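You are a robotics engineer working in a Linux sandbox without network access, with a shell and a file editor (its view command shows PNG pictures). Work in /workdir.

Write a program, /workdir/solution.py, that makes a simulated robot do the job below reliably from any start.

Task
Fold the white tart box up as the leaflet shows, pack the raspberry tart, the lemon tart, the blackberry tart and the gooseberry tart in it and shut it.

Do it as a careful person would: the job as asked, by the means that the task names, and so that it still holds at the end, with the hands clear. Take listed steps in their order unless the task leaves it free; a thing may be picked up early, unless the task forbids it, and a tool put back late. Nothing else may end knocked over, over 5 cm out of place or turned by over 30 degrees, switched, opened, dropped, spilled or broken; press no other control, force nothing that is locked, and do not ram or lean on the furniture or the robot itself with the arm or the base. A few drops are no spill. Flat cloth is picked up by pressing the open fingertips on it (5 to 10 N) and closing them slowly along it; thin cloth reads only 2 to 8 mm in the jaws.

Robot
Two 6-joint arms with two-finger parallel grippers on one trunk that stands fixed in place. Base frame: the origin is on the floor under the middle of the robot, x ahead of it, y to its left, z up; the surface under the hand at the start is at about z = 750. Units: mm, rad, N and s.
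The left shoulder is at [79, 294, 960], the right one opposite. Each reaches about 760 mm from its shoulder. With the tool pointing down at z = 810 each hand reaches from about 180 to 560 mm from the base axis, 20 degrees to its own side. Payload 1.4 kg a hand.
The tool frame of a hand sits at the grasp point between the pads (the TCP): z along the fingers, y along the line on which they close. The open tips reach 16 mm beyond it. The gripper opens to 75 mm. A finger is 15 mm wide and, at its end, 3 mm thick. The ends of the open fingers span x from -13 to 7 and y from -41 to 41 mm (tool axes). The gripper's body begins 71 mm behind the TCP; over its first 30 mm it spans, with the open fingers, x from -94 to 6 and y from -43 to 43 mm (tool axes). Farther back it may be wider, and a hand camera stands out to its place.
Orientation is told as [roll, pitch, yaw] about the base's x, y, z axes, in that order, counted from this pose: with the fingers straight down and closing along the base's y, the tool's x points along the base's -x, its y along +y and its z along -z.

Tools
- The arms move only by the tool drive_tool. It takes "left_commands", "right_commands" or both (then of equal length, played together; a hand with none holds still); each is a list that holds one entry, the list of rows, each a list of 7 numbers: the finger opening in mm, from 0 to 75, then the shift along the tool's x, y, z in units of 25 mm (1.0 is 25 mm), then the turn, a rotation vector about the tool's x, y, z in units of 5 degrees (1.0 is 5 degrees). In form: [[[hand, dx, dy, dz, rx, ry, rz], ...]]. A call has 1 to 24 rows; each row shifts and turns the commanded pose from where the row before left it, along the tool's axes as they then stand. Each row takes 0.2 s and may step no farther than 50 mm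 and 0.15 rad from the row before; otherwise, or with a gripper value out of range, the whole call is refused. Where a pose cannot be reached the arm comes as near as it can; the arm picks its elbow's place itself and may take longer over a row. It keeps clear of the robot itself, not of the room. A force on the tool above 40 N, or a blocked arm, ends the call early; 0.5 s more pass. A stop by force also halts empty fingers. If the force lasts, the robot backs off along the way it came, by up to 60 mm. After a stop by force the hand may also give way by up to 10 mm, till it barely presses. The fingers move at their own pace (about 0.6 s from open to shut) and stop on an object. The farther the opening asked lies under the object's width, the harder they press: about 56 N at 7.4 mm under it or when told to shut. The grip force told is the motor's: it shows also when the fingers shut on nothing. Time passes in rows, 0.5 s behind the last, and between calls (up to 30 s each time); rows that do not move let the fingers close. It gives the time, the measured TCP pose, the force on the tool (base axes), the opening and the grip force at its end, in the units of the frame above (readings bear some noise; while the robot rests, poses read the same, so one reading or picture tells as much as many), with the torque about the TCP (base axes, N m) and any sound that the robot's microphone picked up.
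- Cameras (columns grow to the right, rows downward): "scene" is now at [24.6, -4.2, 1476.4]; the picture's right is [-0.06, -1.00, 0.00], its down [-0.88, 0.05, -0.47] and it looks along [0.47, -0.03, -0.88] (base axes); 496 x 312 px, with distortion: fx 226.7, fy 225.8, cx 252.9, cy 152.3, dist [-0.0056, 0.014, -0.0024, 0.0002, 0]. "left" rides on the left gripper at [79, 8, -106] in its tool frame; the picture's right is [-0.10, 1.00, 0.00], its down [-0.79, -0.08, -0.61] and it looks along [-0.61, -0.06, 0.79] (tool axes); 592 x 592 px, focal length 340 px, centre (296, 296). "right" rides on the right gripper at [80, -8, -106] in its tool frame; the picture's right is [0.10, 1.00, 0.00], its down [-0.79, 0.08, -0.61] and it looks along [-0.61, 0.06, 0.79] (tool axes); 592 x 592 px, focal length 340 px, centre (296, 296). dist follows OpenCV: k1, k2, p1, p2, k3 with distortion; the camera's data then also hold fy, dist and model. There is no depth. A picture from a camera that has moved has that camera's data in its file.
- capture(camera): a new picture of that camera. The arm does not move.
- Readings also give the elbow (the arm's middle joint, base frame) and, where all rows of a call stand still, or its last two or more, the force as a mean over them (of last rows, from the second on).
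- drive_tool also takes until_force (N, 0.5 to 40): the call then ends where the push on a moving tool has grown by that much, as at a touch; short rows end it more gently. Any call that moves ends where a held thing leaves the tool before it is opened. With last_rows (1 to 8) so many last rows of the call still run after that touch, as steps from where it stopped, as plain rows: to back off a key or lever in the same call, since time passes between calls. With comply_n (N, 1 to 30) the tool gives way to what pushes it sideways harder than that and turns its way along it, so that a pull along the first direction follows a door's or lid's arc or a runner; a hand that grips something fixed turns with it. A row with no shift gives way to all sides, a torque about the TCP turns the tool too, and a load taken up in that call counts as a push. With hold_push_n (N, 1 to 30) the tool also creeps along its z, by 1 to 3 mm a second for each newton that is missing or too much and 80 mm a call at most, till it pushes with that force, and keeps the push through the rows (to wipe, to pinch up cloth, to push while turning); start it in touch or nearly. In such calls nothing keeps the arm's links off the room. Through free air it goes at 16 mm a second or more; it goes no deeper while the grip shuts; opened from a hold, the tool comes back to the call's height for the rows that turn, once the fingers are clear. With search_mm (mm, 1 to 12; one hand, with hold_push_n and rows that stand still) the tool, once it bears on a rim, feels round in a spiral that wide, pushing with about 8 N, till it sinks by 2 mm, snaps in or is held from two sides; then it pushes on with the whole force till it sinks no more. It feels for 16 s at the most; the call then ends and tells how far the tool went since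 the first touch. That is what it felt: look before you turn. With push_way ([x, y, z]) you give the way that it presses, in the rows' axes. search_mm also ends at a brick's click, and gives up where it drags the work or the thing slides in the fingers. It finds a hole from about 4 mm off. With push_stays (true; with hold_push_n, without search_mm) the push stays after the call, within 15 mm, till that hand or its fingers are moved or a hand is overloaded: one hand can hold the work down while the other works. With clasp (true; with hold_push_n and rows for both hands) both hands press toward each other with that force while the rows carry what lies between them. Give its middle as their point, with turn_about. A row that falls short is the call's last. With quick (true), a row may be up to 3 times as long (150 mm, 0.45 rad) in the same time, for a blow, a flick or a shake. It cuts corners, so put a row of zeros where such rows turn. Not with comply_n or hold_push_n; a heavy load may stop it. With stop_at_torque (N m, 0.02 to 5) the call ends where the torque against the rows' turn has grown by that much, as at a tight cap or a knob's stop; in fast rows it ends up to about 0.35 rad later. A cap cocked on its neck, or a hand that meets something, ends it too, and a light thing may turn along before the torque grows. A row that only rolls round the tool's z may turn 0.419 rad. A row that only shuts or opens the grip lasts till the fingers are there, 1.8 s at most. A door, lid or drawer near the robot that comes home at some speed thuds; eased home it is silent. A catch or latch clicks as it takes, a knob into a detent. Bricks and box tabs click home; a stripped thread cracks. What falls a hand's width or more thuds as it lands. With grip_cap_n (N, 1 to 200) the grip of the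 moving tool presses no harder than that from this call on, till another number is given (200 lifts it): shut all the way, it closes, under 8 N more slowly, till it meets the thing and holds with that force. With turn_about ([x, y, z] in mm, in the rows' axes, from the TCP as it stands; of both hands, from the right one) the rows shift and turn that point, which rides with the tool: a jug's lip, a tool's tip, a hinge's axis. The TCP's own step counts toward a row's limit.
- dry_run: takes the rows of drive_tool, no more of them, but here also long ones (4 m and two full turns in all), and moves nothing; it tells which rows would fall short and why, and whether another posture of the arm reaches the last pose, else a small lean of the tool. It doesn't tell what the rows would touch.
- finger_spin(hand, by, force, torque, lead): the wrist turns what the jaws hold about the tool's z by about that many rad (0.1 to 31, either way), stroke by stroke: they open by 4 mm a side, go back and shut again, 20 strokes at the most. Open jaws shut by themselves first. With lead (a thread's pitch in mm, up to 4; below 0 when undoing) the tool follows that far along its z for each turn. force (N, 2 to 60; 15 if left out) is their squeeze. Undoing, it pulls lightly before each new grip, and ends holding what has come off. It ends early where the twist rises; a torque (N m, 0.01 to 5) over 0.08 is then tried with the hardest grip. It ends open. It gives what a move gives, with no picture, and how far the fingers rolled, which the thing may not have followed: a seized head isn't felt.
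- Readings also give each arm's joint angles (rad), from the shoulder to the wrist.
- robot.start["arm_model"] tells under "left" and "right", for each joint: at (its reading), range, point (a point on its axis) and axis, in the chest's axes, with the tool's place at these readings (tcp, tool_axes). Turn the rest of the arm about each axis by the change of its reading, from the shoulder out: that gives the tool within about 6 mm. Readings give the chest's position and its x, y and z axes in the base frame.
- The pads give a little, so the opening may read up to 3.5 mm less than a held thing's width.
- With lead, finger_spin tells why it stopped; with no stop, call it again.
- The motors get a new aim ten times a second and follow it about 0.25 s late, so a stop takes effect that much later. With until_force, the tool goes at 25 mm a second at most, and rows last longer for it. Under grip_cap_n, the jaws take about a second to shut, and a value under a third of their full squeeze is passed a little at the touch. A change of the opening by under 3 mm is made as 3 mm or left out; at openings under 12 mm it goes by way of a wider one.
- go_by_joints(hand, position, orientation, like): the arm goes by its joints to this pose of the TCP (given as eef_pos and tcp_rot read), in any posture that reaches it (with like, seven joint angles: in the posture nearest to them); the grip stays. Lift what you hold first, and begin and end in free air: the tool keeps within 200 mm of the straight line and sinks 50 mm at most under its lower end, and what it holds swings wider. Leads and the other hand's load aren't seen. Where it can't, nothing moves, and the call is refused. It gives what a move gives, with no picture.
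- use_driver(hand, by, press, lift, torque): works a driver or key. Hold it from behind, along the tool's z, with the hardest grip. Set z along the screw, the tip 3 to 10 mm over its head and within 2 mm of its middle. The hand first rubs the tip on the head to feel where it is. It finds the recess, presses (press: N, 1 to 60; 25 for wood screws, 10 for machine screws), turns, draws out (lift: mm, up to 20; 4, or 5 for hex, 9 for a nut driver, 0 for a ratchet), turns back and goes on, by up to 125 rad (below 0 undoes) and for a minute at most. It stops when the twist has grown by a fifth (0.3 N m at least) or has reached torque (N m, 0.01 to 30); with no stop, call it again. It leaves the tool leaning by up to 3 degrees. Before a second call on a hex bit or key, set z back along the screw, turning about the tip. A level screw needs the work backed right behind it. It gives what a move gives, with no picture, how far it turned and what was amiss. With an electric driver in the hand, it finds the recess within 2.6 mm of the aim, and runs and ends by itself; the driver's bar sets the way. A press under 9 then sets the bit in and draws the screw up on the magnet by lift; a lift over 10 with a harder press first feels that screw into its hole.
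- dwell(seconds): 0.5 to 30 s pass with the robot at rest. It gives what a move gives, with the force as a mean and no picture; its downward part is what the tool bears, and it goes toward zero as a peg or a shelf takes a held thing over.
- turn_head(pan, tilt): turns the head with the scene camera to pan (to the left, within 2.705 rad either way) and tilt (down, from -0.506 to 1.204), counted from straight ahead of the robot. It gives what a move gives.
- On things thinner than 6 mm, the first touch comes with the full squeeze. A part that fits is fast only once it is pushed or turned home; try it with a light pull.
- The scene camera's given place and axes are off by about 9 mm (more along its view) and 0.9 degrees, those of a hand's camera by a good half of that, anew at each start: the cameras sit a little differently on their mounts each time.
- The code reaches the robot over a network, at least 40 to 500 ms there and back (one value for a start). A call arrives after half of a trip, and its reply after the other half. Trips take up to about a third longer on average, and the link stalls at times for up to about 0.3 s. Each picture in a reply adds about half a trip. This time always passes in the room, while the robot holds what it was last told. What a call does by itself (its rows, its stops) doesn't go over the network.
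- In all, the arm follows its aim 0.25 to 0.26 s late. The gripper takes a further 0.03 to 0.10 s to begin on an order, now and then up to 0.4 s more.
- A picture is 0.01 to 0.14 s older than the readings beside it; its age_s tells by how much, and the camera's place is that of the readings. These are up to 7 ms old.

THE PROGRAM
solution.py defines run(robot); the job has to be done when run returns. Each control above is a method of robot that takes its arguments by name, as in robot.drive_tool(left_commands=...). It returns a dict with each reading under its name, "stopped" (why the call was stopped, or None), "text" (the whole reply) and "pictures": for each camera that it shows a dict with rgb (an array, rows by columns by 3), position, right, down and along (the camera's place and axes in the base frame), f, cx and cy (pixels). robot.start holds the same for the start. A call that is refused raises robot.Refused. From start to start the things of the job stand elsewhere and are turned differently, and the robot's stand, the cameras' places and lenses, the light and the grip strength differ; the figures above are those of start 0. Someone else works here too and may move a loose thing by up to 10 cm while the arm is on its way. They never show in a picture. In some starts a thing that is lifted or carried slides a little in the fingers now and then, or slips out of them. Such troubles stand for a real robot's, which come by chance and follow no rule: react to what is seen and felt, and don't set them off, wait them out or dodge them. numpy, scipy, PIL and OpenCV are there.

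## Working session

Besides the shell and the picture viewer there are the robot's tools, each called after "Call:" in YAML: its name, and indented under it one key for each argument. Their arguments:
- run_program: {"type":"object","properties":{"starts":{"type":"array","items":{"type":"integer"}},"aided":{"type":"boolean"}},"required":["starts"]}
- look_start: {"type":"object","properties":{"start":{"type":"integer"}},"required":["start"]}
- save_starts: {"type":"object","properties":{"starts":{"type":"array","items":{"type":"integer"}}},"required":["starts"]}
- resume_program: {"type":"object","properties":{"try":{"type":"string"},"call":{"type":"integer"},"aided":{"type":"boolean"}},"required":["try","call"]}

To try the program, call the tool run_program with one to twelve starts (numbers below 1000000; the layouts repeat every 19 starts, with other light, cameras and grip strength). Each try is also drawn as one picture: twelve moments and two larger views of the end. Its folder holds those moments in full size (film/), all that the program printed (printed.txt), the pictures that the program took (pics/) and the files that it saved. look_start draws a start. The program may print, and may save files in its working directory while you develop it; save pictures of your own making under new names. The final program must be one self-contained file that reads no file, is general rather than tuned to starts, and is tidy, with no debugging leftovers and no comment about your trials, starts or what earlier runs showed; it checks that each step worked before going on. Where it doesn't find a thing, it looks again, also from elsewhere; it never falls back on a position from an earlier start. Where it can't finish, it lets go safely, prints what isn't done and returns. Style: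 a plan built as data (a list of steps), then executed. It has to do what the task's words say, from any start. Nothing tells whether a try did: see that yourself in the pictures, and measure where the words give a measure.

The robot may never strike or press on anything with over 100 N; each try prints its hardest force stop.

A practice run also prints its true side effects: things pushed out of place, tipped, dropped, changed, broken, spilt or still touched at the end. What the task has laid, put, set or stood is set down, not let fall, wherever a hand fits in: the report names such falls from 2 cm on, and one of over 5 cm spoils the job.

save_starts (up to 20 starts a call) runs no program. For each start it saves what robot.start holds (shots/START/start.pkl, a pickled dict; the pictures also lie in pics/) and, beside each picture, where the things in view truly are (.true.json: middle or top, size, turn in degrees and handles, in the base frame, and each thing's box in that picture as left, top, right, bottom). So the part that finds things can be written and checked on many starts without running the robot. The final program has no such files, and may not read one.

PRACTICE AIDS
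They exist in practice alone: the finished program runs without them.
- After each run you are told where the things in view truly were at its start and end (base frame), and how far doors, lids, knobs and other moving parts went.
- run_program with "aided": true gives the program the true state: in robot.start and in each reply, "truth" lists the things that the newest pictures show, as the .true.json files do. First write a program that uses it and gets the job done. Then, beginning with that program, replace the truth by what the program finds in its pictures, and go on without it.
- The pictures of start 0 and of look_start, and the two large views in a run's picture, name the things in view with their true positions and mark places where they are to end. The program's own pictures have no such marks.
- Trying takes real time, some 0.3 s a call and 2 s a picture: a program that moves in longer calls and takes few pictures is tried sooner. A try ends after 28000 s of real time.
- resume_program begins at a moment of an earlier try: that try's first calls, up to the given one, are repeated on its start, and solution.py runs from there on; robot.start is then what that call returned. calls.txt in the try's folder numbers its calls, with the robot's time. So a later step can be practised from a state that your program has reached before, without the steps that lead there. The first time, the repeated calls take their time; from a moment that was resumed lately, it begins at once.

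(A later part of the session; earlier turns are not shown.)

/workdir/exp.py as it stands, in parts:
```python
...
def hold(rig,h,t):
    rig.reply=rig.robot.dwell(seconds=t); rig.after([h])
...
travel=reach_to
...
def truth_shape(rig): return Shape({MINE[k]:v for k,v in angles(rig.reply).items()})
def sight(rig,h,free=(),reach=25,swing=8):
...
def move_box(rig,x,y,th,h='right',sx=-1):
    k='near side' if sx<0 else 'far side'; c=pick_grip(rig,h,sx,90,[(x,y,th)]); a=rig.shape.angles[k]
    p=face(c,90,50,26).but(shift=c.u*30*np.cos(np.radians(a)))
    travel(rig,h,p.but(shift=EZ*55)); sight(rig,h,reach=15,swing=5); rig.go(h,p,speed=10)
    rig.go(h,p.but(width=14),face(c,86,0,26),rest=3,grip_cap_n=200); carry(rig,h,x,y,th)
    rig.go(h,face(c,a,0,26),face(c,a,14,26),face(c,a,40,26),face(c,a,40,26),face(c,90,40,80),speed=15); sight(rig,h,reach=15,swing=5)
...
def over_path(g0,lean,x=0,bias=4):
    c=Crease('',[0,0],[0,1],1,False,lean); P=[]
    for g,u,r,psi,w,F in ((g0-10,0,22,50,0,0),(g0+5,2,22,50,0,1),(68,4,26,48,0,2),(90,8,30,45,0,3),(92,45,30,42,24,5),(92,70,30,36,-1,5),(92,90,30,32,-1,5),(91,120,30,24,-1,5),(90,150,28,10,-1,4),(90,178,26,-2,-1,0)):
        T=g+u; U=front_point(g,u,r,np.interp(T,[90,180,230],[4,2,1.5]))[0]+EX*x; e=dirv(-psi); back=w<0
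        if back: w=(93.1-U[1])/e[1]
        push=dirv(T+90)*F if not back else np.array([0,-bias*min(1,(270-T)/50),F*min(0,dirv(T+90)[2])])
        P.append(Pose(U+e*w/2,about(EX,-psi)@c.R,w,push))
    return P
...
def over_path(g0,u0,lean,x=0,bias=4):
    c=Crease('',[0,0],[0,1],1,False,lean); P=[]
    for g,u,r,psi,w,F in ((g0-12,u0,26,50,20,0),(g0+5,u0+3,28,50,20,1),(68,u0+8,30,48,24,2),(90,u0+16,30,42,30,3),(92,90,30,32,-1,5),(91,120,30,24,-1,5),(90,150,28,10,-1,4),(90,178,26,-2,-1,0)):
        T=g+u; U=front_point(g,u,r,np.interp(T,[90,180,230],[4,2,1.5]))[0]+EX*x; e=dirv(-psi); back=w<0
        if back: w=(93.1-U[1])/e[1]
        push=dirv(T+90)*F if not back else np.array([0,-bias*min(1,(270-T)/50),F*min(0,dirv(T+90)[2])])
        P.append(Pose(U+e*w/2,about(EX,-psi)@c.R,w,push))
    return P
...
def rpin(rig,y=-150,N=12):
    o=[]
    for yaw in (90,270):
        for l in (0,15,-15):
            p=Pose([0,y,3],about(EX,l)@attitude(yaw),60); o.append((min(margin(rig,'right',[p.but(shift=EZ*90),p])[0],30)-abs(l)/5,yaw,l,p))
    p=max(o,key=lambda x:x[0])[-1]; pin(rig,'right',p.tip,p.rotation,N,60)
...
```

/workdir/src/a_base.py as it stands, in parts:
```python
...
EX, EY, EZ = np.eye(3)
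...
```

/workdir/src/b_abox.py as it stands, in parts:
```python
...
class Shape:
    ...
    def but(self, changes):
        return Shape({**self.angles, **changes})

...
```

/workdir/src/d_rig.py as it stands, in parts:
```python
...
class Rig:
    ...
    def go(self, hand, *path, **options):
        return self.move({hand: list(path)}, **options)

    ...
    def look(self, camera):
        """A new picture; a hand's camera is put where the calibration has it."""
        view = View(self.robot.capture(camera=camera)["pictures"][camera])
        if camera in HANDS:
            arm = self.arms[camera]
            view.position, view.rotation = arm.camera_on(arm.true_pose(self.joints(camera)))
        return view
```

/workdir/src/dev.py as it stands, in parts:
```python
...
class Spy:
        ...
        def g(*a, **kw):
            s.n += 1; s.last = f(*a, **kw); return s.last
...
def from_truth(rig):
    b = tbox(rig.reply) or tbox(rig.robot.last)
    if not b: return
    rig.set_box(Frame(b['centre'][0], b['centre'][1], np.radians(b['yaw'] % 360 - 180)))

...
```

```bash
cd /workdir && cat src/a_base.py src/b_abox.py src/c_arm.py src/d_rig.py src/dev.py
```

```text
import cv2
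import numpy as np
from scipy.linalg import block_diag
from scipy.ndimage import map_coordinates
from scipy.optimize import least_squares
from scipy.spatial.transform import Rotation

HANDS = ("left", "right")
TABLE = 750.0
CARD = 3.0
DOWN = np.diag([-1.0, 1.0, -1.0])
TIP = np.array([1.0, 0.0, 16.0])
EX, EY, EZ = np.eye(3)


class Trouble(Exception):
    """A step that cannot be finished."""


def turn(vector):
    """The rotation matrix of a rotation vector."""
    x, y, z = vector
    angle = np.sqrt(x * x + y * y + z * z)
    if angle < 1e-9:
        return np.eye(3)
    k = np.array([[0, -z, y], [z, 0, -x], [-y, x, 0]]) / angle
    return np.eye(3) + np.sin(angle) * k + (1 - np.cos(angle)) * k @ k


def about(axis, degrees):
    return turn(np.asarray(axis, float) * np.radians(degrees))


def rotvec(matrix):
    return Rotation.from_matrix(matrix).as_rotvec()


def orthonormal(matrix):
    u, _, vt = np.linalg.svd(matrix)
    return u @ vt


def read_pose(reply, hand):
    rotation = Rotation.from_euler("xyz", reply[hand + "_tcp_rot"]).as_matrix() @ DOWN
    return np.array(reply[hand + "_eef_pos"], float), rotation


class Chain:
    """The kinematics of one arm as its motors read it."""

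    JOINTS = [0, 1, 3, 4, 5, 6]
    # The give of each joint in rad per N m: in its motor, which the readings show, and behind it, which they don't.
    GIVE = np.array([1 / 300] * 3 + [1 / 11] * 3)
    HIDDEN_GIVE = np.array([0.0012, 0.0012, 0.0016, 0.0065, 0.0065, 0.0065])
    # How far friction lets each joint trail its command.
    FRICTION = np.array([0.0005, 0.003, 0.003, 0.008, 0.009, 0.009])

    def __init__(self, start, hand):
        model = start["arm_model"][hand]
        axes, origin = np.array(start["chest axes"]).T, np.array(start["chest position"])
        self.at = np.array(model["at"])[self.JOINTS]
        self.limits = np.array(model["range"])[self.JOINTS]
        self.points = np.array(model["point"])[self.JOINTS] @ axes.T + origin
        self.axes = np.array(model["axis"])[self.JOINTS] @ axes.T
        self.axes /= np.linalg.norm(self.axes, axis=1)[:, None]
        self.tcp = axes @ np.array(model["tcp"]) + origin
        self.tool = orthonormal(axes @ np.array(model["tool_axes"]).T)

    def forward(self, q):
        """TCP position and rotation, and each joint's point and axis."""
        rotation, shift = np.eye(3), np.zeros(3)
        points, axes = np.empty((6, 3)), np.empty((6, 3))
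        for i in range(6):
            points[i], axes[i] = rotation @ self.points[i] + shift, rotation @ self.axes[i]
            rotation = rotation @ turn(self.axes[i] * (q[i] - self.at[i]))
            shift = points[i] - rotation @ self.points[i]
        return rotation @ self.tcp + shift, rotation @ self.tool, points, axes

    def inverse(self, position, rotation, q):
        """The joint angles near q for a TCP pose, or None."""
        q = np.array(q, float)
        for _ in range(25):
            p, r, points, axes = self.forward(q)
            miss = np.r_[(position - p) / 200, rotvec(rotation @ r.T)]
            if np.abs(miss).max() < 2e-4:
                return q
            jac = np.r_[np.cross(axes, p - points).T / 200, axes.T]
            step = np.linalg.solve(jac.T @ jac + 1e-4 * np.eye(6), jac.T @ miss)
            q += step * min(1.0, 0.5 / np.abs(step).max())
            q[2] = max(q[2], 0.3)
        return None

    def room(self, q):
        """How far the joints are from their nearest stop, or from the stretched elbow."""
        return min((q - self.limits[:, 0]).min(), (self.limits[:, 1] - q).min(), q[2] - 0.4)

    def effort(self, q, push):
        """The joints' torques with which the finger tips push with this force."""
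        position, rotation, points, axes = self.forward(q)
        return np.cross(axes, position + rotation @ TIP - points) @ push / 1000

    def weight(self, q):
        """The torque of the links' weight on each joint."""
        _, rotation, points, axes = self.forward(q)
        centres = [(points[1] + points[2]) / 2, (points[2] + points[3]) / 2, points[4], points[5] + rotation[:, 2] * 45]
        torque = np.zeros(6)
        for centre, mass, last in zip(centres, (1.5, 1.0, 0.8, 0.75), (2, 3, 4, 6)):
            arm = centre - points[:last]
            torque[:last] += mass * 9.81e-3 * (arm[:, 0] * axes[:last, 1] - arm[:, 1] * axes[:last, 0])
        return torque
# The box frame has its origin on the table under the middle of the base, X across the box and away
# from the robot, Y toward the double front wall, Z up. All measures are those of the flat blank.
def oblong(x0, x1, y0, y1):
    return [(x0, y0), (x1, y0), (x1, y1), (x0, y1)]


def mirrored(polygon, side):
    return [(side * x, y) for x, y in polygon]


FRONT_EAR = [(89.5, 88), (134, 88), (134, 127), (124, 147.2), (89.5, 147.2)]
BACK_EAR = [(89.5, -88), (134, -88), (134, -124), (124, -144.6), (89.5, -144.6)]
WING = [(81.5, -147), (90, -148.7), (97, -153), (110, -168), (123, -192), (123, -291), (83, -308), (81.5, -308)]
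SLOTS = [oblong(x, x + 36, 82.5, 86.7) for x in (-65, 29)]
# Each panel: the panel that it hangs on, a point of its crease, the way out from the crease, its convex pieces.
PANELS = {
    "base": (None, None, None, [oblong(-86.5, 86.5, -91.7, 91.6)]),
    "front wall": ("base", (0, 91.6), (0, 1), [oblong(-86.5, 86.5, 91.6, 140.5)]),
    "wall top": ("front wall", (0, 140.5), (0, 1), [oblong(-84, 84, 140.5, 147.3)]),
    "inner wall": ("wall top", (0, 147.3), (0, 1), [[(-84, 147.3), (84, 147.3), (81.3, 193.6), (-81.3, 193.6)],
                                                    oblong(-62, -32.5, 193.6, 196.4), oblong(32.5, 62, 193.6, 196.4)]),
    "back wall": ("base", (0, -91.7), (0, -1), [oblong(-86.5, 86.5, -140.8, -91.7)]),
    "lid": ("back wall", (0, -140.8), (0, -1), [oblong(-81.5, 81.5, -314, -140.8)]),
    "flap": ("lid", (0, -314), (0, -1), [[(-76, -314), (76, -314), (66, -355), (-66, -355)]]),
}
for name, side in (("far", 1), ("near", -1)):
    PANELS[f"{name} side"] = ("base", (86.5 * side, 0), (side, 0), [mirrored(oblong(86.5, 135.6, -88, 88), side)])
    PANELS[f"{name} front ear"] = (f"{name} side", (110 * side, 88), (0, 1), [mirrored(FRONT_EAR, side)])
    PANELS[f"{name} back ear"] = (f"{name} side", (110 * side, -88), (0, -1), [mirrored(BACK_EAR, side)])
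    PANELS[f"{name} wing"] = ("lid", (81.5 * side, -240), (side, 0), [mirrored(WING, side)])


def edge_samples(polygon, step=4.0):
    """Points along a convex polygon in the middle of the card, and their normals out of it."""
    corners = np.c_[polygon, np.full(len(polygon), CARD / 2)]
    samples = []
    for a, b in zip(corners, np.roll(corners, -1, 0)):
        length = np.linalg.norm(b - a)
        if length >= 8:
            normal = np.cross(b - a, EZ) / length
            normal *= np.sign(normal @ (a - corners.mean(0)))
            samples += [(a + (b - a) * s / length, normal) for s in np.linspace(2, length - 2, max(2, int(length / step)))]
    return np.array(samples)


SAMPLES = {name: np.concatenate([edge_samples(piece) for piece in panel[3]]) for name, panel in PANELS.items()}


class Shape:
    """The card with its creases at given angles in degrees."""

    def __init__(self, angles):
        self.angles = {name: angles.get(name, 0.0) for name in PANELS}
        self.places = {"base": (np.eye(3), np.zeros(3))}
        for name, (parent, point, out, _) in PANELS.items():
            if parent:
                rotation, shift = self.places[parent]
                fold, hinge = about(np.cross(np.r_[out, 0], EZ), self.angles[name]), np.r_[point, CARD / 2]
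                self.places[name] = rotation @ fold, rotation @ (hinge - fold @ hinge) + shift

    def but(self, changes):
        return Shape({**self.angles, **changes})

    def point(self, name, flat):
        """Where a point of the flat blank has got to."""
        rotation, shift = self.places[name]
        return np.asarray(flat, float) @ rotation.T + shift

    def faces(self):
        """The corners of each piece's two faces."""
        for name, panel in PANELS.items():
            for piece in panel[3]:
                yield [self.point(name, np.c_[piece, np.full(len(piece), z)]) for z in (0.0, CARD)]

    def edges(self):
        """For all edge samples: the point, the way out of the panel and the panel's normal."""
        parts = [(self.point(name, samples[:, 0]), samples[:, 1] @ self.places[name][0].T,
                  np.tile(self.places[name][0][:, 2], (len(samples), 1))) for name, samples in SAMPLES.items()]
        return [np.concatenate(part) for part in zip(*parts)]
def hand_balls(width):
    """The hand as balls (x, y, z, radius) in the tool frame."""
    finger = [(1, 1, 12, 4), (-3, 2, 0, 7), (-1, 4, -16, 7), (-16, 4, -14, 8), (-2, 6, -34, 9), (-22, 7, -32, 10),
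              (-38, 7, -36, 9), (-3, 10, -54, 10), (-28, 10, -54, 12), (-56, 10, -54, 11), (-84, 10, -60, 11)]
    balls = [(x, side * (y + width / 2), z, r) for x, y, z, r in finger for side in (-1, 1)]
    balls += [(x, y, -80, 17) for x in (-10, -44, -78) for y in (-28, 0, 28)]
    balls += [(-44, 0, z, 31) for z in (-112, -140, -168)] + [(79, 0, -112, 21), (45, 0, -120, 9), (15, 0, -122, 9)]
    return np.array(balls, float)


def gap_between(a, b):
    """The least distance between two sets of balls."""
    return (np.linalg.norm(a[:, None, :3] - b[None, :, :3], axis=2) - a[:, None, 3] - b[None, :, 3]).min()


class Arm:
    """One arm: its command, and the errors between what its motors read and where it truly is."""

    # Joint offsets, sag of three joints per N m, turn and shift of the camera on its mount.
    PRIOR = np.r_[np.zeros(6), 0.0012, 0.0016, 0.0065, np.zeros(6)]
    SPREAD = np.r_[np.full(6, 0.035), 0.0007, 0.0007, 0.002, np.full(3, 0.007), np.full(3, 4.0)]
    TIP_CORNER = np.array([5.9, 1.7, 15.7])

    def __init__(self, start, hand):
        self.hand, self.chain = hand, Chain(start, hand)
        self.errors = self.PRIOR.copy()
        self.command = read_pose(start, hand)
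        self.q, self.lead = self.joints(start), np.zeros(6)
        view = View(start["pictures"][hand])
        position, rotation = self.command
        self.mount = rotation.T @ (view.position - position), rotation.T @ view.rotation
        self.sightings, self.touches, self.tips = [], [], None

    def joints(self, reply):
        q = np.array(reply[self.hand + "_joint angles"])[Chain.JOINTS]
        exact = self.chain.inverse(*read_pose(reply, self.hand), q)
        return q if exact is None else exact

    def bend(self, weight, errors):
        return errors[:6] + np.r_[0, errors[6:9], 0, 0] * weight

    def true_pose(self, q, errors=None, weight=None):
        errors = self.errors if errors is None else errors
        weight = self.chain.weight(q) if weight is None else weight
        return self.chain.forward(q + self.bend(weight, errors))[:2]

    def camera_on(self, pose, errors=None):
        errors = self.errors if errors is None else errors
        return pose[0] + pose[1] @ (self.mount[0] + errors[12:]), pose[1] @ self.mount[1] @ turn(errors[9:12])

    def solve(self, position, rotation, q):
        """The motor angles that truly put the TCP at this pose, or None."""
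        bend = self.bend(self.chain.weight(q), self.errors)
        true = self.chain.inverse(position, rotation, q + bend)
        return None if true is None else true - self.bend(self.chain.weight(true - bend), self.errors)

    def balls(self, q, width):
        """The hand, wrist and forearm as balls in the base frame."""
        position, rotation, points, _ = self.chain.forward(q + self.errors[:6])
        balls = hand_balls(width)
        balls[:, :3] = balls[:, :3] @ rotation.T + position
        links = [np.r_[points[2] + (points[3] - points[2]) * share, 42] for share in np.linspace(0, 1, 7)]
        return np.vstack([balls, np.r_[points[4], 42], np.r_[(points[3] + points[4]) / 2, 40]] + links)

    def body_gap(self, q, width):
        """How far the hand and wrist are from the robot's platform and from the arms' feet."""
        x, y, z, radius = self.balls(q, width)[:-7].T
        platform = np.hypot(np.maximum(x - 146, 0), np.maximum(z - 835, 0))
        foot = np.hypot(np.maximum(np.hypot(x - 60, np.abs(y) - 300) - 40, 0), np.maximum(z - 990, 0))
        return (np.minimum(platform, foot) - radius).min()

    def misfits(self, errors, box):
        """Everything that was seen and felt against the model, in standard deviations."""
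        parts = [(errors - self.PRIOR) / self.SPREAD]
        for q, weight, position, rotation, whiten in self.sightings:
            p, r = self.camera_on(self.true_pose(q, errors, weight), errors)
            parts.append(whiten @ np.r_[rotvec(box.rotation.T @ r @ rotation.T), box.local(p) - position])
        for q, weight, corner, z in self.touches:
            p, r = self.true_pose(q, errors, weight)
            parts.append([((p + r @ corner)[2] - z) / 0.7])
        if self.tips is not None:
            view, pixels, width = self.tips
            corners = np.array([self.TIP_CORNER * [1, side, 1] + [0, side * width / 2, 0] for side in (-1, 1)])
            parts.append((view.project(corners, self.camera_on((np.zeros(3), np.eye(3)), errors)) - pixels).ravel() / 1.0)
        return np.concatenate(parts)

    def add_sighting(self, q, fit):
        covariance = fit.covariance + np.diag([0.003 ** 2] * 3 + [0.8 ** 2] * 3)
        self.sightings.append((q, self.chain.weight(q), *fit.pose, np.linalg.inv(np.linalg.cholesky(covariance))))


def calibrate(arms, box, guess):
    """Fits both arms' errors and the blank's place to all sightings; gives the blank's frame."""
    spread = np.array([10.0, 10.0, 0.03])

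    def misfits(x):
        frame = Frame(*x[30:])
        return np.concatenate([arm.misfits(x[15 * i:15 * i + 15], frame) for i, arm in enumerate(arms)]
                              + [(x[30:] - guess.values) / spread])

    x = np.concatenate([arm.errors for arm in arms] + [box.values])
    x = least_squares(misfits, x, x_scale=np.r_[Arm.SPREAD, Arm.SPREAD, spread], loss="soft_l1", f_scale=2.0, max_nfev=12).x
    for i, arm in enumerate(arms):
        arm.errors = x[15 * i:15 * i + 15]
    return Frame(*x[30:])
def attitude(yaw, lean=0.0, tilt=0.0):
    """A hand's rotation in the box frame, in degrees.

    At yaw 0 the fingers close along Y and the camera is on the -X side. Lean swings the finger tips away
    from the camera's side; tilt swings them toward the tool's +y.
    """
    return about(EZ, yaw) @ about(EY, -lean) @ about(EX, tilt) @ DOWN


class Pose:
    """The middle of the finger tips, the hand's rotation, its opening and the force that it pushes with."""

    def __init__(self, tip, rotation, width=0.0, push=(0, 0, 0)):
        self.tip, self.rotation, self.width, self.push = np.array(tip, float), rotation, float(width), np.array(push, float)

    def but(self, tip=None, rotation=None, width=None, push=None, shift=(0, 0, 0)):
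        return Pose((self.tip if tip is None else np.array(tip, float)) + shift, self.rotation if rotation is None else rotation,
                    self.width if width is None else width, self.push if push is None else push)

    def toward(self, other, share):
        return Pose(self.tip + (other.tip - self.tip) * share, self.rotation @ turn(rotvec(self.rotation.T @ other.rotation) * share),
                    self.width + (other.width - self.width) * share, self.push + (other.push - self.push) * share)


class Rig:
    """Moves the finger tips to true poses in the box frame."""

    def __init__(self, robot):
        self.robot, self.reply = robot, robot.start
        self.arms = {hand: Arm(robot.start, hand) for hand in HANDS}
        self.box = Frame(400, 0, 0)
        self.trim = {hand: np.zeros(3) for hand in HANDS}
        self.goals = {hand: Pose(EZ, DOWN) for hand in HANDS}
        self.goals = {hand: self.where(hand) for hand in HANDS}

    def set_box(self, box):
        """Takes a new estimate of the box's frame; the hands stay where they are."""
        change = box.rotation.T @ self.box.rotation
        for hand, goal in self.goals.items():
            self.goals[hand] = Pose(box.local(self.box.world(goal.tip)), change @ goal.rotation, goal.width, change @ goal.push)
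            self.trim[hand] = change @ self.trim[hand]
        self.box = box

    def joints(self, hand):
        """The joints' angles, less what the hand's push has bent them by."""
        arm = self.arms[hand]
        q = arm.joints(self.reply)
        return q - arm.chain.effort(q, self.box.rotation @ self.goals[hand].push) * Chain.HIDDEN_GIVE

    def where(self, hand):
        """The pose that the hand has got to."""
        arm = self.arms[hand]
        position, rotation = arm.true_pose(self.joints(hand))
        return Pose(self.box.local(position + rotation @ TIP), self.box.rotation.T @ rotation, self.reply[hand + "_width"])

    def force(self, hand):
        return np.array(self.reply[hand + "_contact_force"]) @ self.box.rotation

    def joints_for(self, hand, pose, q, trim=np.zeros(3)):
        rotation = self.box.rotation @ pose.rotation
        return self.arms[hand].solve(self.box.world(pose.tip + trim) - rotation @ TIP, rotation, q)

    def fill(self, start, poses, speed, spin):
        """The poses with so many more between them that no row is longer than speed (mm) or spin (degrees)."""
        rows = []
        for pose in poses:
            length = max((np.linalg.norm(pose.tip - start.tip) + np.linalg.norm(pose.push - start.push)) / speed,
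                         np.degrees(np.linalg.norm(rotvec(start.rotation.T @ pose.rotation))) / spin,
                         np.linalg.norm(pose.push - start.push) / 4)
            count = max(1, int(np.ceil(length - 1e-3)))
            rows += [start.toward(pose, (i + 1) / count) for i in range(count)]
            start = pose
        return rows

    def rows_for(self, hand, poses):
        """The rows of drive_tool for these poses, and the arm's state after each."""
        arm = self.arms[hand]
        (position, rotation), q, lead, rows, angles = arm.command, arm.q, arm.lead, [], []
        for pose in poses:
            before, q = q, self.joints_for(hand, pose, q, self.trim[hand])
            if q is not None:
                lead = np.clip(lead + 2 * (q - before), -Chain.FRICTION, Chain.FRICTION)
                command = q + lead + arm.chain.effort(q, self.box.rotation @ pose.push) * (Chain.GIVE + Chain.HIDDEN_GIVE)
            if q is None or arm.chain.room(command) < 0.035:
                raise Trouble(f"the {hand} hand cannot reach {np.round(pose.tip)} of the box")
            p, r = arm.chain.forward(command)[:2]
            row = np.r_[np.clip(pose.width, 0, 75), rotation.T @ (p - position) / 25, rotvec(rotation.T @ r) / np.radians(5)]
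            rows.append([float(value) for value in row])
            angles.append((q, lead, (p, r)))
            position, rotation = p, r
        return rows, angles

    def move(self, paths, speed=35.0, spin=6.5, rest=0, **options):
        """Takes each hand through its list of poses; says whether no stop came in between."""
        poses = {hand: self.fill(self.goals[hand], path, speed, spin) for hand, path in paths.items()}
        count = max(map(len, poses.values())) + rest
        poses = {hand: path + path[-1:] * (count - len(path)) for hand, path in poses.items()}
        planned = {hand: self.rows_for(hand, path) for hand, path in poses.items()}
        for first in range(0, count, 24):
            last = min(first + 24, count)
            commands = {hand + "_commands": [rows[first:last]] for hand, (rows, _) in planned.items()}
            self.reply = self.robot.drive_tool(**commands, **options)
            short = [hand for hand in paths if f"{hand} hand out of reach" in self.reply["text"]]
            for hand, (rows, angles) in planned.items():
                arm = self.arms[hand]
                (arm.q, arm.lead, arm.command), self.goals[hand] = angles[last - 1], poses[hand][last - 1]
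                if self.reply["stopped"] or hand in short:
                    self.take_over(hand)
            self.after(list(paths))
            if short:
                raise Trouble(f"the {short[0]} arm is in the robot's own way")
            if self.reply["stopped"]:
                return False
        return True

    def take_over(self, hand):
        """Goes on from where the hand is, after a call that was cut short."""
        arm = self.arms[hand]
        arm.q, arm.command = arm.joints(self.reply), read_pose(self.reply, hand)
        arm.lead, self.trim[hand] = np.zeros(6), np.zeros(3)
        self.goals[hand] = self.goals[hand].but(push=np.zeros(3))
        self.goals[hand] = self.where(hand).but(width=self.goals[hand].width)

    def after(self, hands):
        pass

    def go(self, hand, *path, **options):
        return self.move({hand: list(path)}, **options)

    def settle(self, hand, within=1.0, rounds=3, axes=(1, 1, 1)):
        """Shifts the command until the tips rest at their goal despite the joints' friction."""
        for _ in range(rounds):
            miss = (self.goals[hand].tip - self.where(hand).tip) * axes
            if np.linalg.norm(miss) < within:
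                return
            self.trim[hand] = np.clip(self.trim[hand] + 0.7 * miss, -12, 12)
            self.go(hand, self.goals[hand])

    def look(self, camera):
        """A new picture; a hand's camera is put where the calibration has it."""
        view = View(self.robot.capture(camera=camera)["pictures"][camera])
        if camera in HANDS:
            arm = self.arms[camera]
            view.position, view.rotation = arm.camera_on(arm.true_pose(self.joints(camera)))
        return view
import pickle
BOTH = REC = True
np.set_printoptions(linewidth=200, suppress=True, precision=1)
SHORT = {'right side': 'NS', 'left side': 'FS', 'right front ear': 'NFe', 'left front ear': 'FFe', 'right back ear': 'NBe', 'left back ear': 'FBe',
         'front wall': 'FW', 'wall top': 'WT', 'inner wall': 'IW', 'back wall': 'BW', 'lid': 'LID', 'right lid wing': 'NW', 'left lid wing': 'FWg', 'lid flap': 'FL'}
def say(*a):
    with open('log.txt', 'a') as f: print(*a, file=f)
def tbox(r):
    t = [t for t in r.get('truth', []) if t['name'] == 'white tart box']
    return t[0] if t else None
def angles(r):
    return {SHORT[t['name'][15:]]: t['now'] for t in r.get('truth', []) if 'now' in t and t['name'][15:] in SHORT}
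class Spy:
    def __init__(s, robot): s.r = robot; s.n = 0; s.start = robot.start; s.Refused = robot.Refused; s.last = robot.start
    def __getattr__(s, k):
        f = getattr(s.r, k)
        def g(*a, **kw):
            s.n += 1; s.last = f(*a, **kw); return s.last
        return g
def dev_after(self, hands):
    r = self.reply; b = tbox(r)
    if REC:
      with open('rec.pkl', 'ab') as f: pickle.dump(dict(n=self.robot.n, hands=hands, r={k: v for k, v in r.items() if k != 'pictures'}, q={h: a.q for h, a in self.arms.items()}, m={h: a.joints(r) for h, a in self.arms.items()}), f)
    o = f"#{self.robot.n}"
    for h in HANDS:
        g, w = self.goals[h], self.where(h)
        if h not in hands and (w.tip[2] > 60 or not BOTH): continue
        o += f" {h[0]} g{g.tip.round(0).astype(int).tolist()} e{(w.tip-g.tip).round(1).tolist()} w{w.width:.0f} F{self.force(h).round(0).astype(int).tolist()} r{np.degrees(rotvec(w.rotation@g.rotation.T)).round(0).astype(int).tolist()} M{(np.array(r[h+'_ft_torque'])@self.box.rotation*100).round().astype(int).tolist()} G{r[h+'_gripper_force']:.0f}".replace(', ', ',')
    if b: o += f" B{int(b['centre'][0])},{int(b['centre'][1])},{int(b['centre'][2])},{int((b['yaw']) % 360 - 180)}" + (f" tilt{b['tilt']}" if b['tilt'] else '')
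    o += ' ' + ' '.join(f"{k}{v:.0f}" for k, v in sorted(angles(r).items()) if abs(v) >= 1)
    snd = [l for l in r['text'].split('\n') if not l.startswith(('stops so far', 't:', 'left_', 'right_', 'chest', 'head pan', 'left joints allow', 'right joints allow', 'stopped'))]
    say(o, r['stopped'] or '', *snd); checkpoint(self, 'at', quiet=True)
Rig.after = dev_after
def dev_calibrate(rig, n=6):
    b = tbox(rig.robot.start); guess = Frame(b['centre'][0], b['centre'][1], np.radians(b['yaw'] - 180)); rig.set_box(guess)
    park = {h: Pose(rig.box.local([230, 400 * s, 930]), rig.box.rotation.T @ attitude(0), 75) for h, s in (('left', 1), ('right', -1))}
    rig.park = park
    rig.move({h: [park[h]] for h in HANDS}); rig.look('scene')
    rng = np.random.default_rng(1)
    for h in HANDS[::-1]:
        arm = rig.arms[h]; pics = []
        while len(pics) < n:
            T = np.array([rng.uniform(-60, 60), rng.uniform(-150, 60) if h == 'right' else rng.uniform(0, 120), 0])
            W = rig.box.world(T) - arm.chain.points[0]; az = np.degrees(np.arctan2(W[1], W[0]) - rig.box.values[2])
            R = attitude(az, rng.uniform(0, 25)) @ DOWN @ attitude(np.linspace(-80, 80, n)[len(pics)], rng.uniform(-10, 15), rng.uniform(-20, 20))
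            tip = T - R @ np.array([-0.3, 0, 0.95]) * rng.uniform(190, 300) - R @ np.array([79, 0, -122])
            if tip[2] < 40 or tip[0] > 90: continue
            try: qs = rig.rows_for(h, rig.fill(rig.goals[h], [Pose(tip, R, 75), park[h]], 35, 7))[1]
            except Trouble: continue
            if min(arm.body_gap(q, 75) for q, *_ in qs) < 45: continue
            rig.go(h, Pose(tip, R, 75)); v = rig.look(h); pics.append(v.rgb)
            f = fit_camera(v, rig.box, 0.12)
            if f.share > 0.7: arm.add_sighting(arm.joints(rig.reply), f)
        arm.tips = v, find_finger_tips(pics), rig.reply[h + '_width']
        rig.go(h, park[h])
    rig.set_box(calibrate(list(rig.arms.values()), rig.box, guess))
    for h in HANDS: rig.goals[h] = rig.where(h)
    checkpoint(rig, 'cal')
import base64, io
RESUME = None
class _P(pickle.Pickler):
    def persistent_id(s, o): return 'spy' if isinstance(o, Spy) else None
    def reducer_override(s, o):
        if isinstance(o, type) and o.__name__ in globals() and globals()[o.__name__] is o and o.__module__ == __name__:
            return eval, (f"__import__('builtins').DEVG['{o.__name__}']",)
        return NotImplemented
import builtins; builtins.DEVG = globals()
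def checkpoint(rig, name, extra=None, quiet=False):
    reply = rig.reply; rig.reply = {k: v for k, v in reply.items() if k != 'pictures'}
    for a in rig.arms.values():
        if a.tips is not None: a.tips[0].rgb = None
    f = io.BytesIO(); _P(f).dump((rig, rig.robot.n, extra)); rig.reply = reply
    open(f'ck_{name}_{rig.robot.n}.pkl', 'wb').write(f.getvalue())
    if not quiet: say('== checkpoint', name, rig.robot.n)
def restore(robot):
    spy = Spy(robot)
    class U(pickle.Unpickler):
        def persistent_load(s, pid): return spy
    rig, spy.n, extra = U(io.BytesIO(base64.b64decode(RESUME))).load()
    if not hasattr(rig, 'goals'):
        rig.trim = {h: np.zeros(3) for h in HANDS}; rig.goals = {h: Pose(EZ, DOWN) for h in HANDS}; rig.goals = {h: rig.where(h) for h in HANDS}; rig.park = {h: Pose(*p, 75) for h, p in rig.park.items()}
    for a in rig.arms.values():
        if not hasattr(a, 'lead'): a.lead = np.zeros(6)
    return rig, extra
def from_truth(rig):
    b = tbox(rig.reply) or tbox(rig.robot.last)
    if not b: return
    rig.set_box(Frame(b['centre'][0], b['centre'][1], np.radians(b['yaw'] % 360 - 180)))

MINE={'NS':'near side','FS':'far side','NFe':'near front ear','FFe':'far front ear','NBe':'near back ear','FBe':'far back ear','FW':'front wall','WT':'wall top','IW':'inner wall','BW':'back wall','LID':'lid','NW':'near wing','FWg':'far wing','FL':'flap'}
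def draw_fit(f):
    im=f.view.rgb[...,::-1].copy(); o=f.outline(); found,w=nearest_steps(f.white,o.pixels,o.across,2.5); miss=np.abs(((found-o.pixels)*o.across).sum(1))
    for p,ok in zip(o.pixels,(miss<1.3)&(w>0)): cv2.circle(im,tuple((p*4).astype(int)),5,(0,160,0) if ok else (0,0,255),-1,cv2.LINE_AA,2)
    cv2.putText(im,'%.2f %d'%(f.share,f.count),(5,20),0,.7,(255,0,255),2); return im
```

```bash
cd /workdir && cat src/b_vision.py; cat mkx.py fake.py l2 lg last.py q.py
```

```text
class View:
    """A picture and the pose of its camera."""

    def __init__(self, picture):
        self.rgb = np.ascontiguousarray(picture["rgb"])
        self.focal = np.array([picture["f"], picture.get("fy", picture["f"])])
        self.centre = np.array([picture["cx"], picture["cy"]])
        self.dist = np.array(picture.get("dist", np.zeros(5)), float)
        self.position = np.array(picture["position"], float)
        self.rotation = orthonormal(np.array([picture["right"], picture["down"], picture["along"]]).T)
        self.size = np.array(self.rgb.shape[1::-1])

    def project(self, points, pose=None):
        position, rotation = pose or (self.position, self.rotation)
        local = (points - position) @ rotation
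        depth = np.maximum(local[..., 2], 1e-3)
        x, y = local[..., 0] / depth, local[..., 1] / depth
        if self.dist.any():
            k1, k2, p1, p2, k3 = self.dist
            r2 = np.minimum(x * x + y * y, 3.0)
            k = 1 + r2 * (k1 + r2 * (k2 + r2 * k3))
            x, y = x * k + 2 * p1 * x * y + p2 * (r2 + 2 * x * x), y * k + p1 * (r2 + 2 * y * y) + 2 * p2 * x * y
        return np.stack([x, y], -1) * self.focal + self.centre

    def rays(self, pixels):
        xy = (np.asarray(pixels, float) - self.centre) / self.focal
        if self.dist.any():
            xy = cv2.undistortPoints(xy.reshape(-1, 1, 2), np.eye(3), self.dist).reshape(xy.shape)
        return np.concatenate([xy, np.ones(xy.shape[:-1] + (1,))], -1) @ self.rotation.T

    def on_level(self, pixels, z):
        rays = self.rays(pixels)
        return self.position + rays * ((z - self.position[2]) / rays[..., 2])[..., None]

    def inside(self, pixels, border=4):
        return ((pixels > border) & (pixels < self.size - 1 - border)).all(-1)

    def whiteness(self, blur=0.8):
        """High on the card, low on the wood."""
        return np.log(cv2.GaussianBlur(self.rgb[..., 2].astype(np.float32), (0, 0), blur) + 20)

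    def dark(self):
        """Where the black parts of the robot are."""
        value = self.rgb.max(2)
        mask = (value < 0.5 * np.percentile(value, 75)).astype(np.uint8)
        return cv2.dilate(cv2.morphologyEx(mask, cv2.MORPH_OPEN, np.ones((7, 7))), np.ones((9, 9))) > 0


class Frame:
    """Where the box lies on the table."""

    def __init__(self, x, y, yaw):
        self.values = np.array([x, y, yaw], float)
        self.origin, self.rotation = np.array([x, y, TABLE]), turn([0, 0, yaw])

    def world(self, points):
        return np.asarray(points, float) @ self.rotation.T + self.origin

    def local(self, points):
        return (np.asarray(points, float) - self.origin) @ self.rotation


def in_front(view, pose, polygon):
    """The part of a polygon that lies before the camera."""
    depth = (polygon - pose[0]) @ pose[1][:, 2] - 15
    kept = []
    for i in range(len(polygon)):
        if depth[i - 1] * depth[i] < 0:
            kept.append(polygon[i] + (polygon[i - 1] - polygon[i]) * depth[i] / (depth[i] - depth[i - 1]))
        if depth[i] >= 0:
            kept.append(polygon[i])
    return kept


def silhouette(view, pose, shape):
    """The pixels that the card covers."""
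    mask = np.zeros(view.size[::-1], np.uint8)
    for faces in shape.faces():
        corners = in_front(view, pose, faces[0]) + in_front(view, pose, faces[1])
        if len(corners) > 2:
            pixels = np.round(view.project(np.array(corners), pose) * 4).astype(np.int32)
            cv2.fillConvexPoly(mask, cv2.convexHull(pixels), 1, shift=2)
    return mask > 0


class Outline:
    """Those edge samples of a shape that a camera sees against the background."""

    def __init__(self, view, pose, shape, hidden):
        points, out, normals = shape.edges()
        along = np.cross(out, normals)
        pixels = view.project(points, pose)
        tangent = view.project(points + along, pose) - pixels
        length = np.linalg.norm(tangent, axis=1) + 1e-9
        across = np.c_[-tangent[:, 1], tangent[:, 0]] / length[:, None]
        across *= np.sign(((view.project(points + out, pose) - pixels) * across).sum(1))[:, None]
        face = np.sign(((view.project(points + normals, pose) - pixels) * across).sum(1)) * CARD / 2
        points = points + normals * face[:, None]
        pixels, covered = view.project(points, pose), silhouette(view, pose, shape)
        seen = view.inside(pixels, 8) & ((points - pose[0]) @ pose[1][:, 2] > 30)
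        for mask, offset in ((hidden, 0), (covered, 2.5), (covered, 5)):
            columns, rows = np.round(pixels[seen] + across[seen] * offset).astype(int).T
            seen[seen] = ~mask[rows, columns]
        self.seen, self.face = seen, face[seen, None]
        self.points, self.pixels, self.across = points[seen], pixels[seen], across[seen]
        self.weight = np.minimum(length[seen], 1.0)

    def on(self, shape):
        """The same samples with the creases at other angles."""
        points, _, normals = shape.edges()
        return points[self.seen] + normals[self.seen] * self.face


def nearest_steps(white, pixels, across, reach):
    """The strongest step from card to wood within reach of each pixel, and a weight for it."""
    offsets = np.arange(-reach - 1, reach + 1.01, 0.25)
    line = pixels[:, None] + across[:, None] * offsets[None, :, None]
    profile = map_coordinates(white, [line[..., 1], line[..., 0]], order=1, mode="nearest")
    steps = profile[:, :-8] - profile[:, 8:]
    best, height = steps.argmax(1), steps.max(1)
    weight = np.clip(height / 0.12, 0, 1) * (height > 0.035) * (best > 0) * (best < steps.shape[1] - 1)
    return pixels + across * offsets[4:-4][best][:, None], weight


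class Fit:
    """A camera's pose in the box frame and the card's shape, fitted to the card's edges in a picture."""

    def __init__(self, view, pose, shape, spread):
        self.view, self.pose, self.shape = view, pose, shape
        self.white, self.hidden = view.whiteness(), view.dark()
        self.guess, self.prior = pose, np.diag(np.array(spread, float) ** -2)
        self.share, self.count, self.covariance = 0.0, 0.0, None

    def outline(self):
        return Outline(self.view, self.pose, self.shape, self.hidden)

    def search(self, positions, rotations, blur):
        """How well the outline lies on edges from each of these camera poses."""
        outline = self.outline()
        some = slice(None, None, len(outline.points) // 150 + 1)
        smooth = cv2.GaussianBlur(self.white, (0, 0), blur)
        slope = np.stack([cv2.Sobel(smooth, cv2.CV_32F, 1, 0), cv2.Sobel(smooth, cv2.CV_32F, 0, 1)], -1) * blur / 8
        slope[self.hidden] = slope[[0, -1]] = slope[:, [0, -1]] = 0
        pixels = self.view.project(outline.points[some], (positions[:, None], rotations))
        pixels = np.clip(pixels + 0.5, 0, self.view.size - 1).astype(int)
        rise = -(slope[pixels[..., 1], pixels[..., 0]] * outline.across[some]).sum(-1)
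        return np.clip(rise, -0.036, 0.036) @ outline.weight[some]

    def refine(self, reaches, free=()):
        """Draws the outline onto the edges within ever smaller reaches; free names the creases that may turn."""
        first = self.shape
        for reach in reaches:
            outline = self.outline()
            if outline.weight.sum() < 12:
                self.share = 0.0
                return
            found, weight = nearest_steps(self.white, outline.pixels, outline.across, reach)
            turned = [outline.on(self.shape.but({name: self.shape.angles[name] + 1})) - outline.points for name in free]
            change = np.zeros(len(free))
            for _ in range(3):
                position, rotation = self.pose
                points = outline.points + sum(way * degrees for way, degrees in zip(turned, change))
                local, normal = (points - position) @ rotation, outline.across
                miss = ((self.view.project(points, self.pose) - found) * normal).sum(1)
                pull = np.c_[normal, -(normal * local[:, :2]).sum(1) / local[:, 2]] * self.view.focal[0] / local[:, 2:] @ rotation.T
                jac = np.column_stack([np.cross(pull, points - position), -pull] + [(pull * way).sum(1) for way in turned])
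                trust = weight * outline.weight / (1 + (4 * miss / reach) ** 2)
                prior = block_diag(self.prior, np.eye(len(free)) / 3.0 ** 2)
                away = np.r_[rotvec(rotation @ self.guess[1].T), position - self.guess[0],
                             np.array([self.shape.angles[name] - first.angles[name] for name in free]) + change]
                information = jac.T @ (jac * trust[:, None]) / 4 + prior
                step = -np.linalg.solve(information, jac.T @ (trust * miss) / 4 + prior @ away)
                self.pose, change = (position + step[3:6], turn(step[:3]) @ rotation), change + step[6:]
            self.shape = self.shape.but({name: self.shape.angles[name] + degrees for name, degrees in zip(free, change)})
        self.count = outline.weight @ ((np.abs(miss) < 1.3) & (weight > 0))
        self.share = self.count / max(outline.weight.sum(), 30)
        self.covariance = np.linalg.inv(information)[:6, :6]

    def best_of(self, positions, rotations, blur, free=()):
        """Tries the most promising of these camera poses and keeps the one that fits best."""
        score, shape, tried = self.search(positions, rotations, blur), self.shape, []
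        points = self.outline().points[::10]
        if len(points) < 2:
            return self
        pixels = self.view.project(points, (positions[:, None], rotations))
        for _ in range(4):
            best = score.argmax()
            score[np.median(np.linalg.norm(pixels - pixels[best], axis=2), axis=1) < 4 * blur] = -np.inf
            self.pose, self.shape = (positions[best], rotations[best]), shape
            self.refine([4 * blur, 3 * blur, 2 * blur, 1.5 * blur, 3, 2.5, 2.5], free)
            tried.append((self.share, self.count, self.pose, self.shape, self.covariance))
            if self.share > 0.8:
                break
        self.share, self.count, self.pose, self.shape, self.covariance = max(tried, key=lambda entry: entry[0])
        return self


def lattice(*spans):
    """All combinations of values from -reach to reach, for pairs of reach and step."""
    axes = [np.arange(-round(reach / step), round(reach / step) + 1) * step for reach, step in spans]
    return np.stack(np.meshgrid(*axes), -1).reshape(-1, len(spans))


def fit_camera(view, box, span):
    """Fits a hand's camera to the flat blank when the hand may point elsewhere by span (rad)."""
    position, rotation = box.local(view.position), box.rotation.T @ view.rotation
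    turns = Rotation.from_rotvec(lattice((span, 0.012), (span, 0.012), (0.05, 0.025))).as_matrix()
    fit = Fit(view, (position, rotation), Shape({}), [0.05] * 3 + [8.0] * 3)
    return fit.best_of(np.tile(position, (len(turns), 1)), rotation @ turns, 3.0)


def fit_box(view, box, shape, reach, swing, free=()):
    """Fits the card when it may have slid by reach (mm) and turned by swing (degrees)."""
    position, rotation = box.local(view.position), box.rotation.T @ view.rotation
    fit = Fit(view, (position, rotation), shape, [0.015, 0.015, 1.0, 100.0, 100.0, 2.0])
    points = fit.outline().points
    if len(points) < 12:
        return fit
    distance = np.linalg.norm(points - position, axis=1)
    pivot = np.average(points, 0, distance ** -2) * [1, 1, 0]
    step = max(reach / 11, np.percentile(distance, 25) * 5 / view.focal[0])
    moves = lattice((reach, step), (reach, step), (np.radians(swing), step / 150))
    turns = Rotation.from_rotvec(moves[:, 2:] * EZ).as_matrix()
    blur = 0.55 * step * view.focal[0] / np.percentile(distance, 25)
    return fit.best_of(turns @ (position - pivot) + pivot + moves * [1, 1, 0], turns @ rotation, blur, free)


def find_finger_tips(pictures):
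    """The pixels of the two open finger tips, from pictures with changing backgrounds."""
    value = np.median([cv2.GaussianBlur(p.max(2).astype(np.float32), (0, 0), 0.6) for p in pictures], 0)
    tips = []
    for left in (140, 330):
        window = cv2.resize(value[210:330, left:left + 120], None, fx=4, fy=4, interpolation=cv2.INTER_LINEAR)
        level = (np.percentile(window, 4) + np.percentile(window, 70)) / 2
        _, labels = cv2.connectedComponents((window < level).astype(np.uint8))
        lowest = labels[-1][labels[-1] > 0]
        if not len(lowest):
            return None
        rows, columns = np.nonzero(labels == np.bincount(lowest).argmax())
        if rows.min() < 8:
            return None
        tips.append([left + (columns[rows <= rows.min() + 10].mean() - 1.5) / 4, 210 + (rows.min() - 2) / 4])
    return np.array(tips)
"""mkx.py [run-glob checkpoint]: builds solution.py from src + dev + exp.py"""
import sys,glob,base64
s='\n\n'.join(open(f).read() for f in sorted(glob.glob('src/[a-z]_*.py'))+['src/dev.py','exp.py'])
if len(sys.argv)>2:
    f=sorted(glob.glob(f'runs/{sys.argv[1]}*/ck_'+(f'at_{sys.argv[2]}.pkl' if sys.argv[2].isdigit() else f'{sys.argv[2]}_*.pkl')))[-1]; print(f)
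    s+=f"\nRESUME={base64.b64encode(open(f,'rb').read())!r}\n"
open('solution.py','w').write(s); compile(s,'s','exec')
"""kinematic stand-in: checks reach and arm-arm clearance of a resumed experiment"""
import runpy,sys,os,numpy as np,pickle,traceback
G=runpy.run_path('solution.py'); g=G['run'].__globals__
os.makedirs('/tmp/fk',exist_ok=True); os.chdir('/tmp/fk'); open('log.txt','w')
class Fake:
    class Refused(Exception): pass
    start={}
    def rep(s):
        r={'text':'','stopped':None,'t':0}
        for h,a in s.rig.arms.items():
            p,R=a.chain.forward(a.q)[:2]
            r[h+'_eef_pos']=p; r[h+'_tcp_rot']=g['Rotation'].from_matrix(R@g['DOWN']).as_euler('xyz'); r[h+'_joint angles']=np.insert(a.q,2,0)
            r[h+'_width']=s.rig.goals[h].width; r[h+'_contact_force']=[0,0,0]; r[h+'_gripper_force']=0; r[h+'_ft_torque']=[0,0,0]
        return r
    def __getattr__(s,k): return lambda **kw: s.rep()
F=Fake(); old=g['restore']
def restore(robot):
    rig,e=old(robot); F.rig=rig; A0.update(oa(rig.reply)); return rig,e
import collections; A0={}; oa=g['angles']; g['angles']=lambda r:collections.defaultdict(lambda:30.,A0); g['restore']=restore; g['checkpoint']=lambda *a,**k:None
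Rig=g['Rig']; rows_for=Rig.rows_for; pend={}
def rf(self,hand,poses):
    o=rows_for(self,hand,poses); pend[hand]=o; return o
Rig.rows_for=rf
def after(self,hands):
    self.reply=F.rep(); n=len(pend[hands[0]][0]); worst=1e9; low=1e9
    for i in range(n):
        B=[a.balls(pend[h][1][i][0],pend[h][0][i][0]) if h in hands else a.balls(a.q,self.goals[h].width) for h,a in self.arms.items()]
        worst=min(worst,g['gap_between'](*B)); low=min([low]+[(b[4:,2]-b[4:,3]).min()-750 for b,h in zip(B,self.arms) if not self.goals[h].push.any()])
    body=min(self.arms[h].body_gap(x[0],40) for h in hands for x in pend[h][1])
    if worst<30 or low<-1 or body<30: print('call',self.robot.n,hands,'gap',round(worst),'low',round(low),'body',round(body))
if 'drag' in g:
    od=g['drag']
    def nd(rig,h,x,y,th,*a,**k): od(rig,h,x,y,th,*a,**k); rig.set_box(g['Frame'](x,y,np.radians(th)))
    g['drag']=nd
Rig.after=after; Rig.look=lambda s,c: s.robot.capture(camera=c)
try: G['run'](F); print('fake ok')
except Exception as e: print('FAKE FAIL',repr(e),[f'{f.name}:{f.line[:80]}' for f in traceback.extract_tb(e.__traceback__)[1:-2]][-3:])
#!/bin/bash
W=${W:-200} S='s/ M\[[^ ]*//g; s/ r\[[^ ]*//g; s/ tilt\[.*\]//; s/\.[0-9]([],])/\1/g; s/ [FN]Be[0-9]+//g; s/ G[0-9]+//g; s/( l g.*) r g\[[^B]*/\1 /' ./lg $1 $2
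#!/bin/bash
d=$(ls -d /workdir/runs/${2}* | tail -1); echo $d; tail -n ${1:-60} $d/log.txt | grep -vE "${V:-^$}" | sed -E "${S:-s/ M\[[^ ]*//; s/ r\[[^ ]*//; s/ G[0-9]+//; s/ tip\[[^v]*//; s/ tilt\[.*\]//; s/\.[0-9]([],])/\1/g}" | cut -c1-${W:-150}; tail -1 $d/printed.txt 2>/dev/null | cut -c1-200
import sys,glob,os
from mont import mont
d=sorted(glob.glob('runs/*'))[-1] if len(sys.argv)<4 else sorted(glob.glob('runs/'+sys.argv[3]))[-1]
fs=sorted(glob.glob(d+'/pics/*.png'))[-int(sys.argv[1]):]
mont(fs,'v/a.png',min(4,len(fs)),float(sys.argv[2]))
import runpy,os,sys,numpy as np
G=runpy.run_path('/workdir/solution.py'); G=G['run'].__globals__; globals().update(G)
class R0: start={}; Refused=Exception
rig,_=restore(R0()); h='right'; G['say']=lambda *a:None
```

```bash
cd /workdir && ./x 052 199 <<'E'
rig.shape=truth_shape(rig); from_truth(rig); move_box(rig,380,-185,-10); rpin(rig)
h='left'; P=over_path(35,22)
travel(rig,'left',P[0].but(shift=[0,35,60]),120); rig.look(h); from_truth(rig)
rig.go('left',P[0].but(shift=[0,30,12]),P[0],speed=8)
for p in P[1:]: rig.go(h,p,speed=4,grip_cap_n=200)
rig.go(h,P[-1].but(width=0),rest=4); hold(rig,h,3); g=P[-1].but(push=(0,0,0))
rig.go(h,g.but(width=16),rest=2); rig.go(h,g.but(width=60),rest=2); rig.go(h,rig.goals[h].but(shift=EZ*80),speed=12); sight(rig,'left')
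E
```

```text
runs/052_start14/ck_at_199.pkl
fake ok
```

Call:
resume_program:
  try: "052_start14"
  call: 199
  aided: true

```text
start 14: the program ran to its end; ended at 538 s after 29 calls; force stops 0; side effects: none; picture: runs/065_start14/film.png
truly, at the start (base frame, mm): white tart box middle [350.0, -206.0, 751.0], turned 161.0 degrees; raspberry tart middle [378.0, 179.0, 763.0], turned -114.0 degrees; white tart box inside top [349.0, -208.0, 753.0], turned 161.0 degrees; lemon tart middle [343.0, 100.0, 763.0], turned -114.0 degrees; blackberry tart middle [456.0, 145.0, 763.0], turned -114.0 degrees; gooseberry tart middle [422.0, 66.0, 763.0], turned -114.0 degrees; small baking sheet middle [400.0, 123.0, 755.0], turned -114.0 degrees; white tart box right front ear middle [284.0, -59.0, 751.0], turned to -0.0 degrees (shut 90.0, open 0.0); white tart box right side middle [245.0, -170.0, 751.0], turned to 0.0 degrees (shut 90.0, open 0.0); white tart box front wall middle [388.0, -96.0, 751.0], turned to -0.0 degrees (shut 90.0, open 0.0); white tart box wall top middle [397.0, -70.0, 751.0], turned to -0.0 degrees (shut 90.0, open 0.0); white tart box inner wall middle [406.0, -44.0, 751.0], turned to 0.0 degrees (shut 90.0, open 0.0); white tart box right back ear middle [207.0, -279.0, 751.0], turned to 0.0 degrees (shut 90.0, open 0.0); white tart box left front ear middle [493.0, -131.0, 751.0], turned to -0.0 degrees (shut 90.0, open 0.0); white tart box left side middle [455.0, -242.0, 751.0], turned to 0.0 degrees (shut 90.0, open 0.0); white tart box back wall middle [312.0, -316.0, 751.0], turned to -0.0 degrees (shut 90.0, open 0.0)
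truly, at the end (base frame, mm): white tart box middle [377.0, -192.0, 752.0], turned 170.0 degrees; white tart box inside top [377.0, -194.0, 753.0], turned 170.0 degrees; lemon tart middle [343.0, 100.0, 763.0], turned -114.0 degrees; gooseberry tart middle [422.0, 66.0, 763.0], turned -114.0 degrees; white tart box back wall middle [358.0, -307.0, 751.0], turned to -0.0 degrees (shut 90.0, open 0.0); white tart box inner wall middle [394.0, -93.0, 807.0], turned to 67.9 degrees (shut 90.0, open 0.0); white tart box wall top middle [398.0, -71.0, 793.0], turned to 34.7 degrees (shut 90.0, open 0.0); white tart box right back ear middle [302.0, -273.0, 777.0], turned to 81.4 degrees (shut 90.0, open 0.0); white tart box left back ear middle [421.0, -293.0, 777.0], turned to 82.3 degrees (shut 90.0, open 0.0); white tart box lid middle [339.0, -416.0, 751.0], turned to 0.0 degrees (shut 90.0, open 0.0); white tart box front wall middle [395.0, -86.0, 771.0], turned to 51.6 degrees (shut 90.0, open 0.0); white tart box right lid wing middle [239.0, -402.0, 752.0], turned to 0.5 degrees (shut 90.0, open 0.0); white tart box left lid wing middle [439.0, -436.0, 752.0], turned to 1.0 degrees (shut 90.0, open 0.0); white tart box right side middle [291.0, -177.0, 776.0], turned to 87.7 degrees (shut 90.0, open 0.0); white tart box left side middle [463.0, -206.0, 776.0], turned to 88.0 degrees (shut 90.0, open 0.0); white tart box lid flap middle [322.0, -521.0, 752.0], turned to 0.1 degrees (shut 90.0, open 0.0)
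truly, parts that move: white tart box right front ear turns from 90 (shut) to 0 (open) degrees: -0 at the start, -0 to 117.9 on the way, 85.5 at the end; white tart box right side turns from 90 (shut) to 0 (open) degrees: 0 at the start, 0 to 88.1 on the way, 87.7 at the end; white tart box front wall turns from 90 (shut) to 0 (open) degrees: -0 at the start, -0 to 92.5 on the way, 51.6 at the end; white tart box wall top turns from 90 (shut) to 0 (open) degrees: -0 at the start, -0 to 65.6 on the way, 34.7 at the end; white tart box inner wall turns from 90 (shut) to 0 (open) degrees: 0 at the start, 0 to 116.2 on the way, 67.9 at the end; white tart box right back ear turns from 90 (shut) to 0 (open) degrees: 0 at the start, 0 to 81.5 on the way, 81.4 at the end; white tart box left front ear turns from 90 (shut) to 0 (open) degrees: -0 at the start, -0 to 112.8 on the way, 85.8 at the end; white tart box left side turns from 90 (shut) to 0 (open) degrees: 0 at the start, 0 to 88.1 on the way, 88 at the end
```

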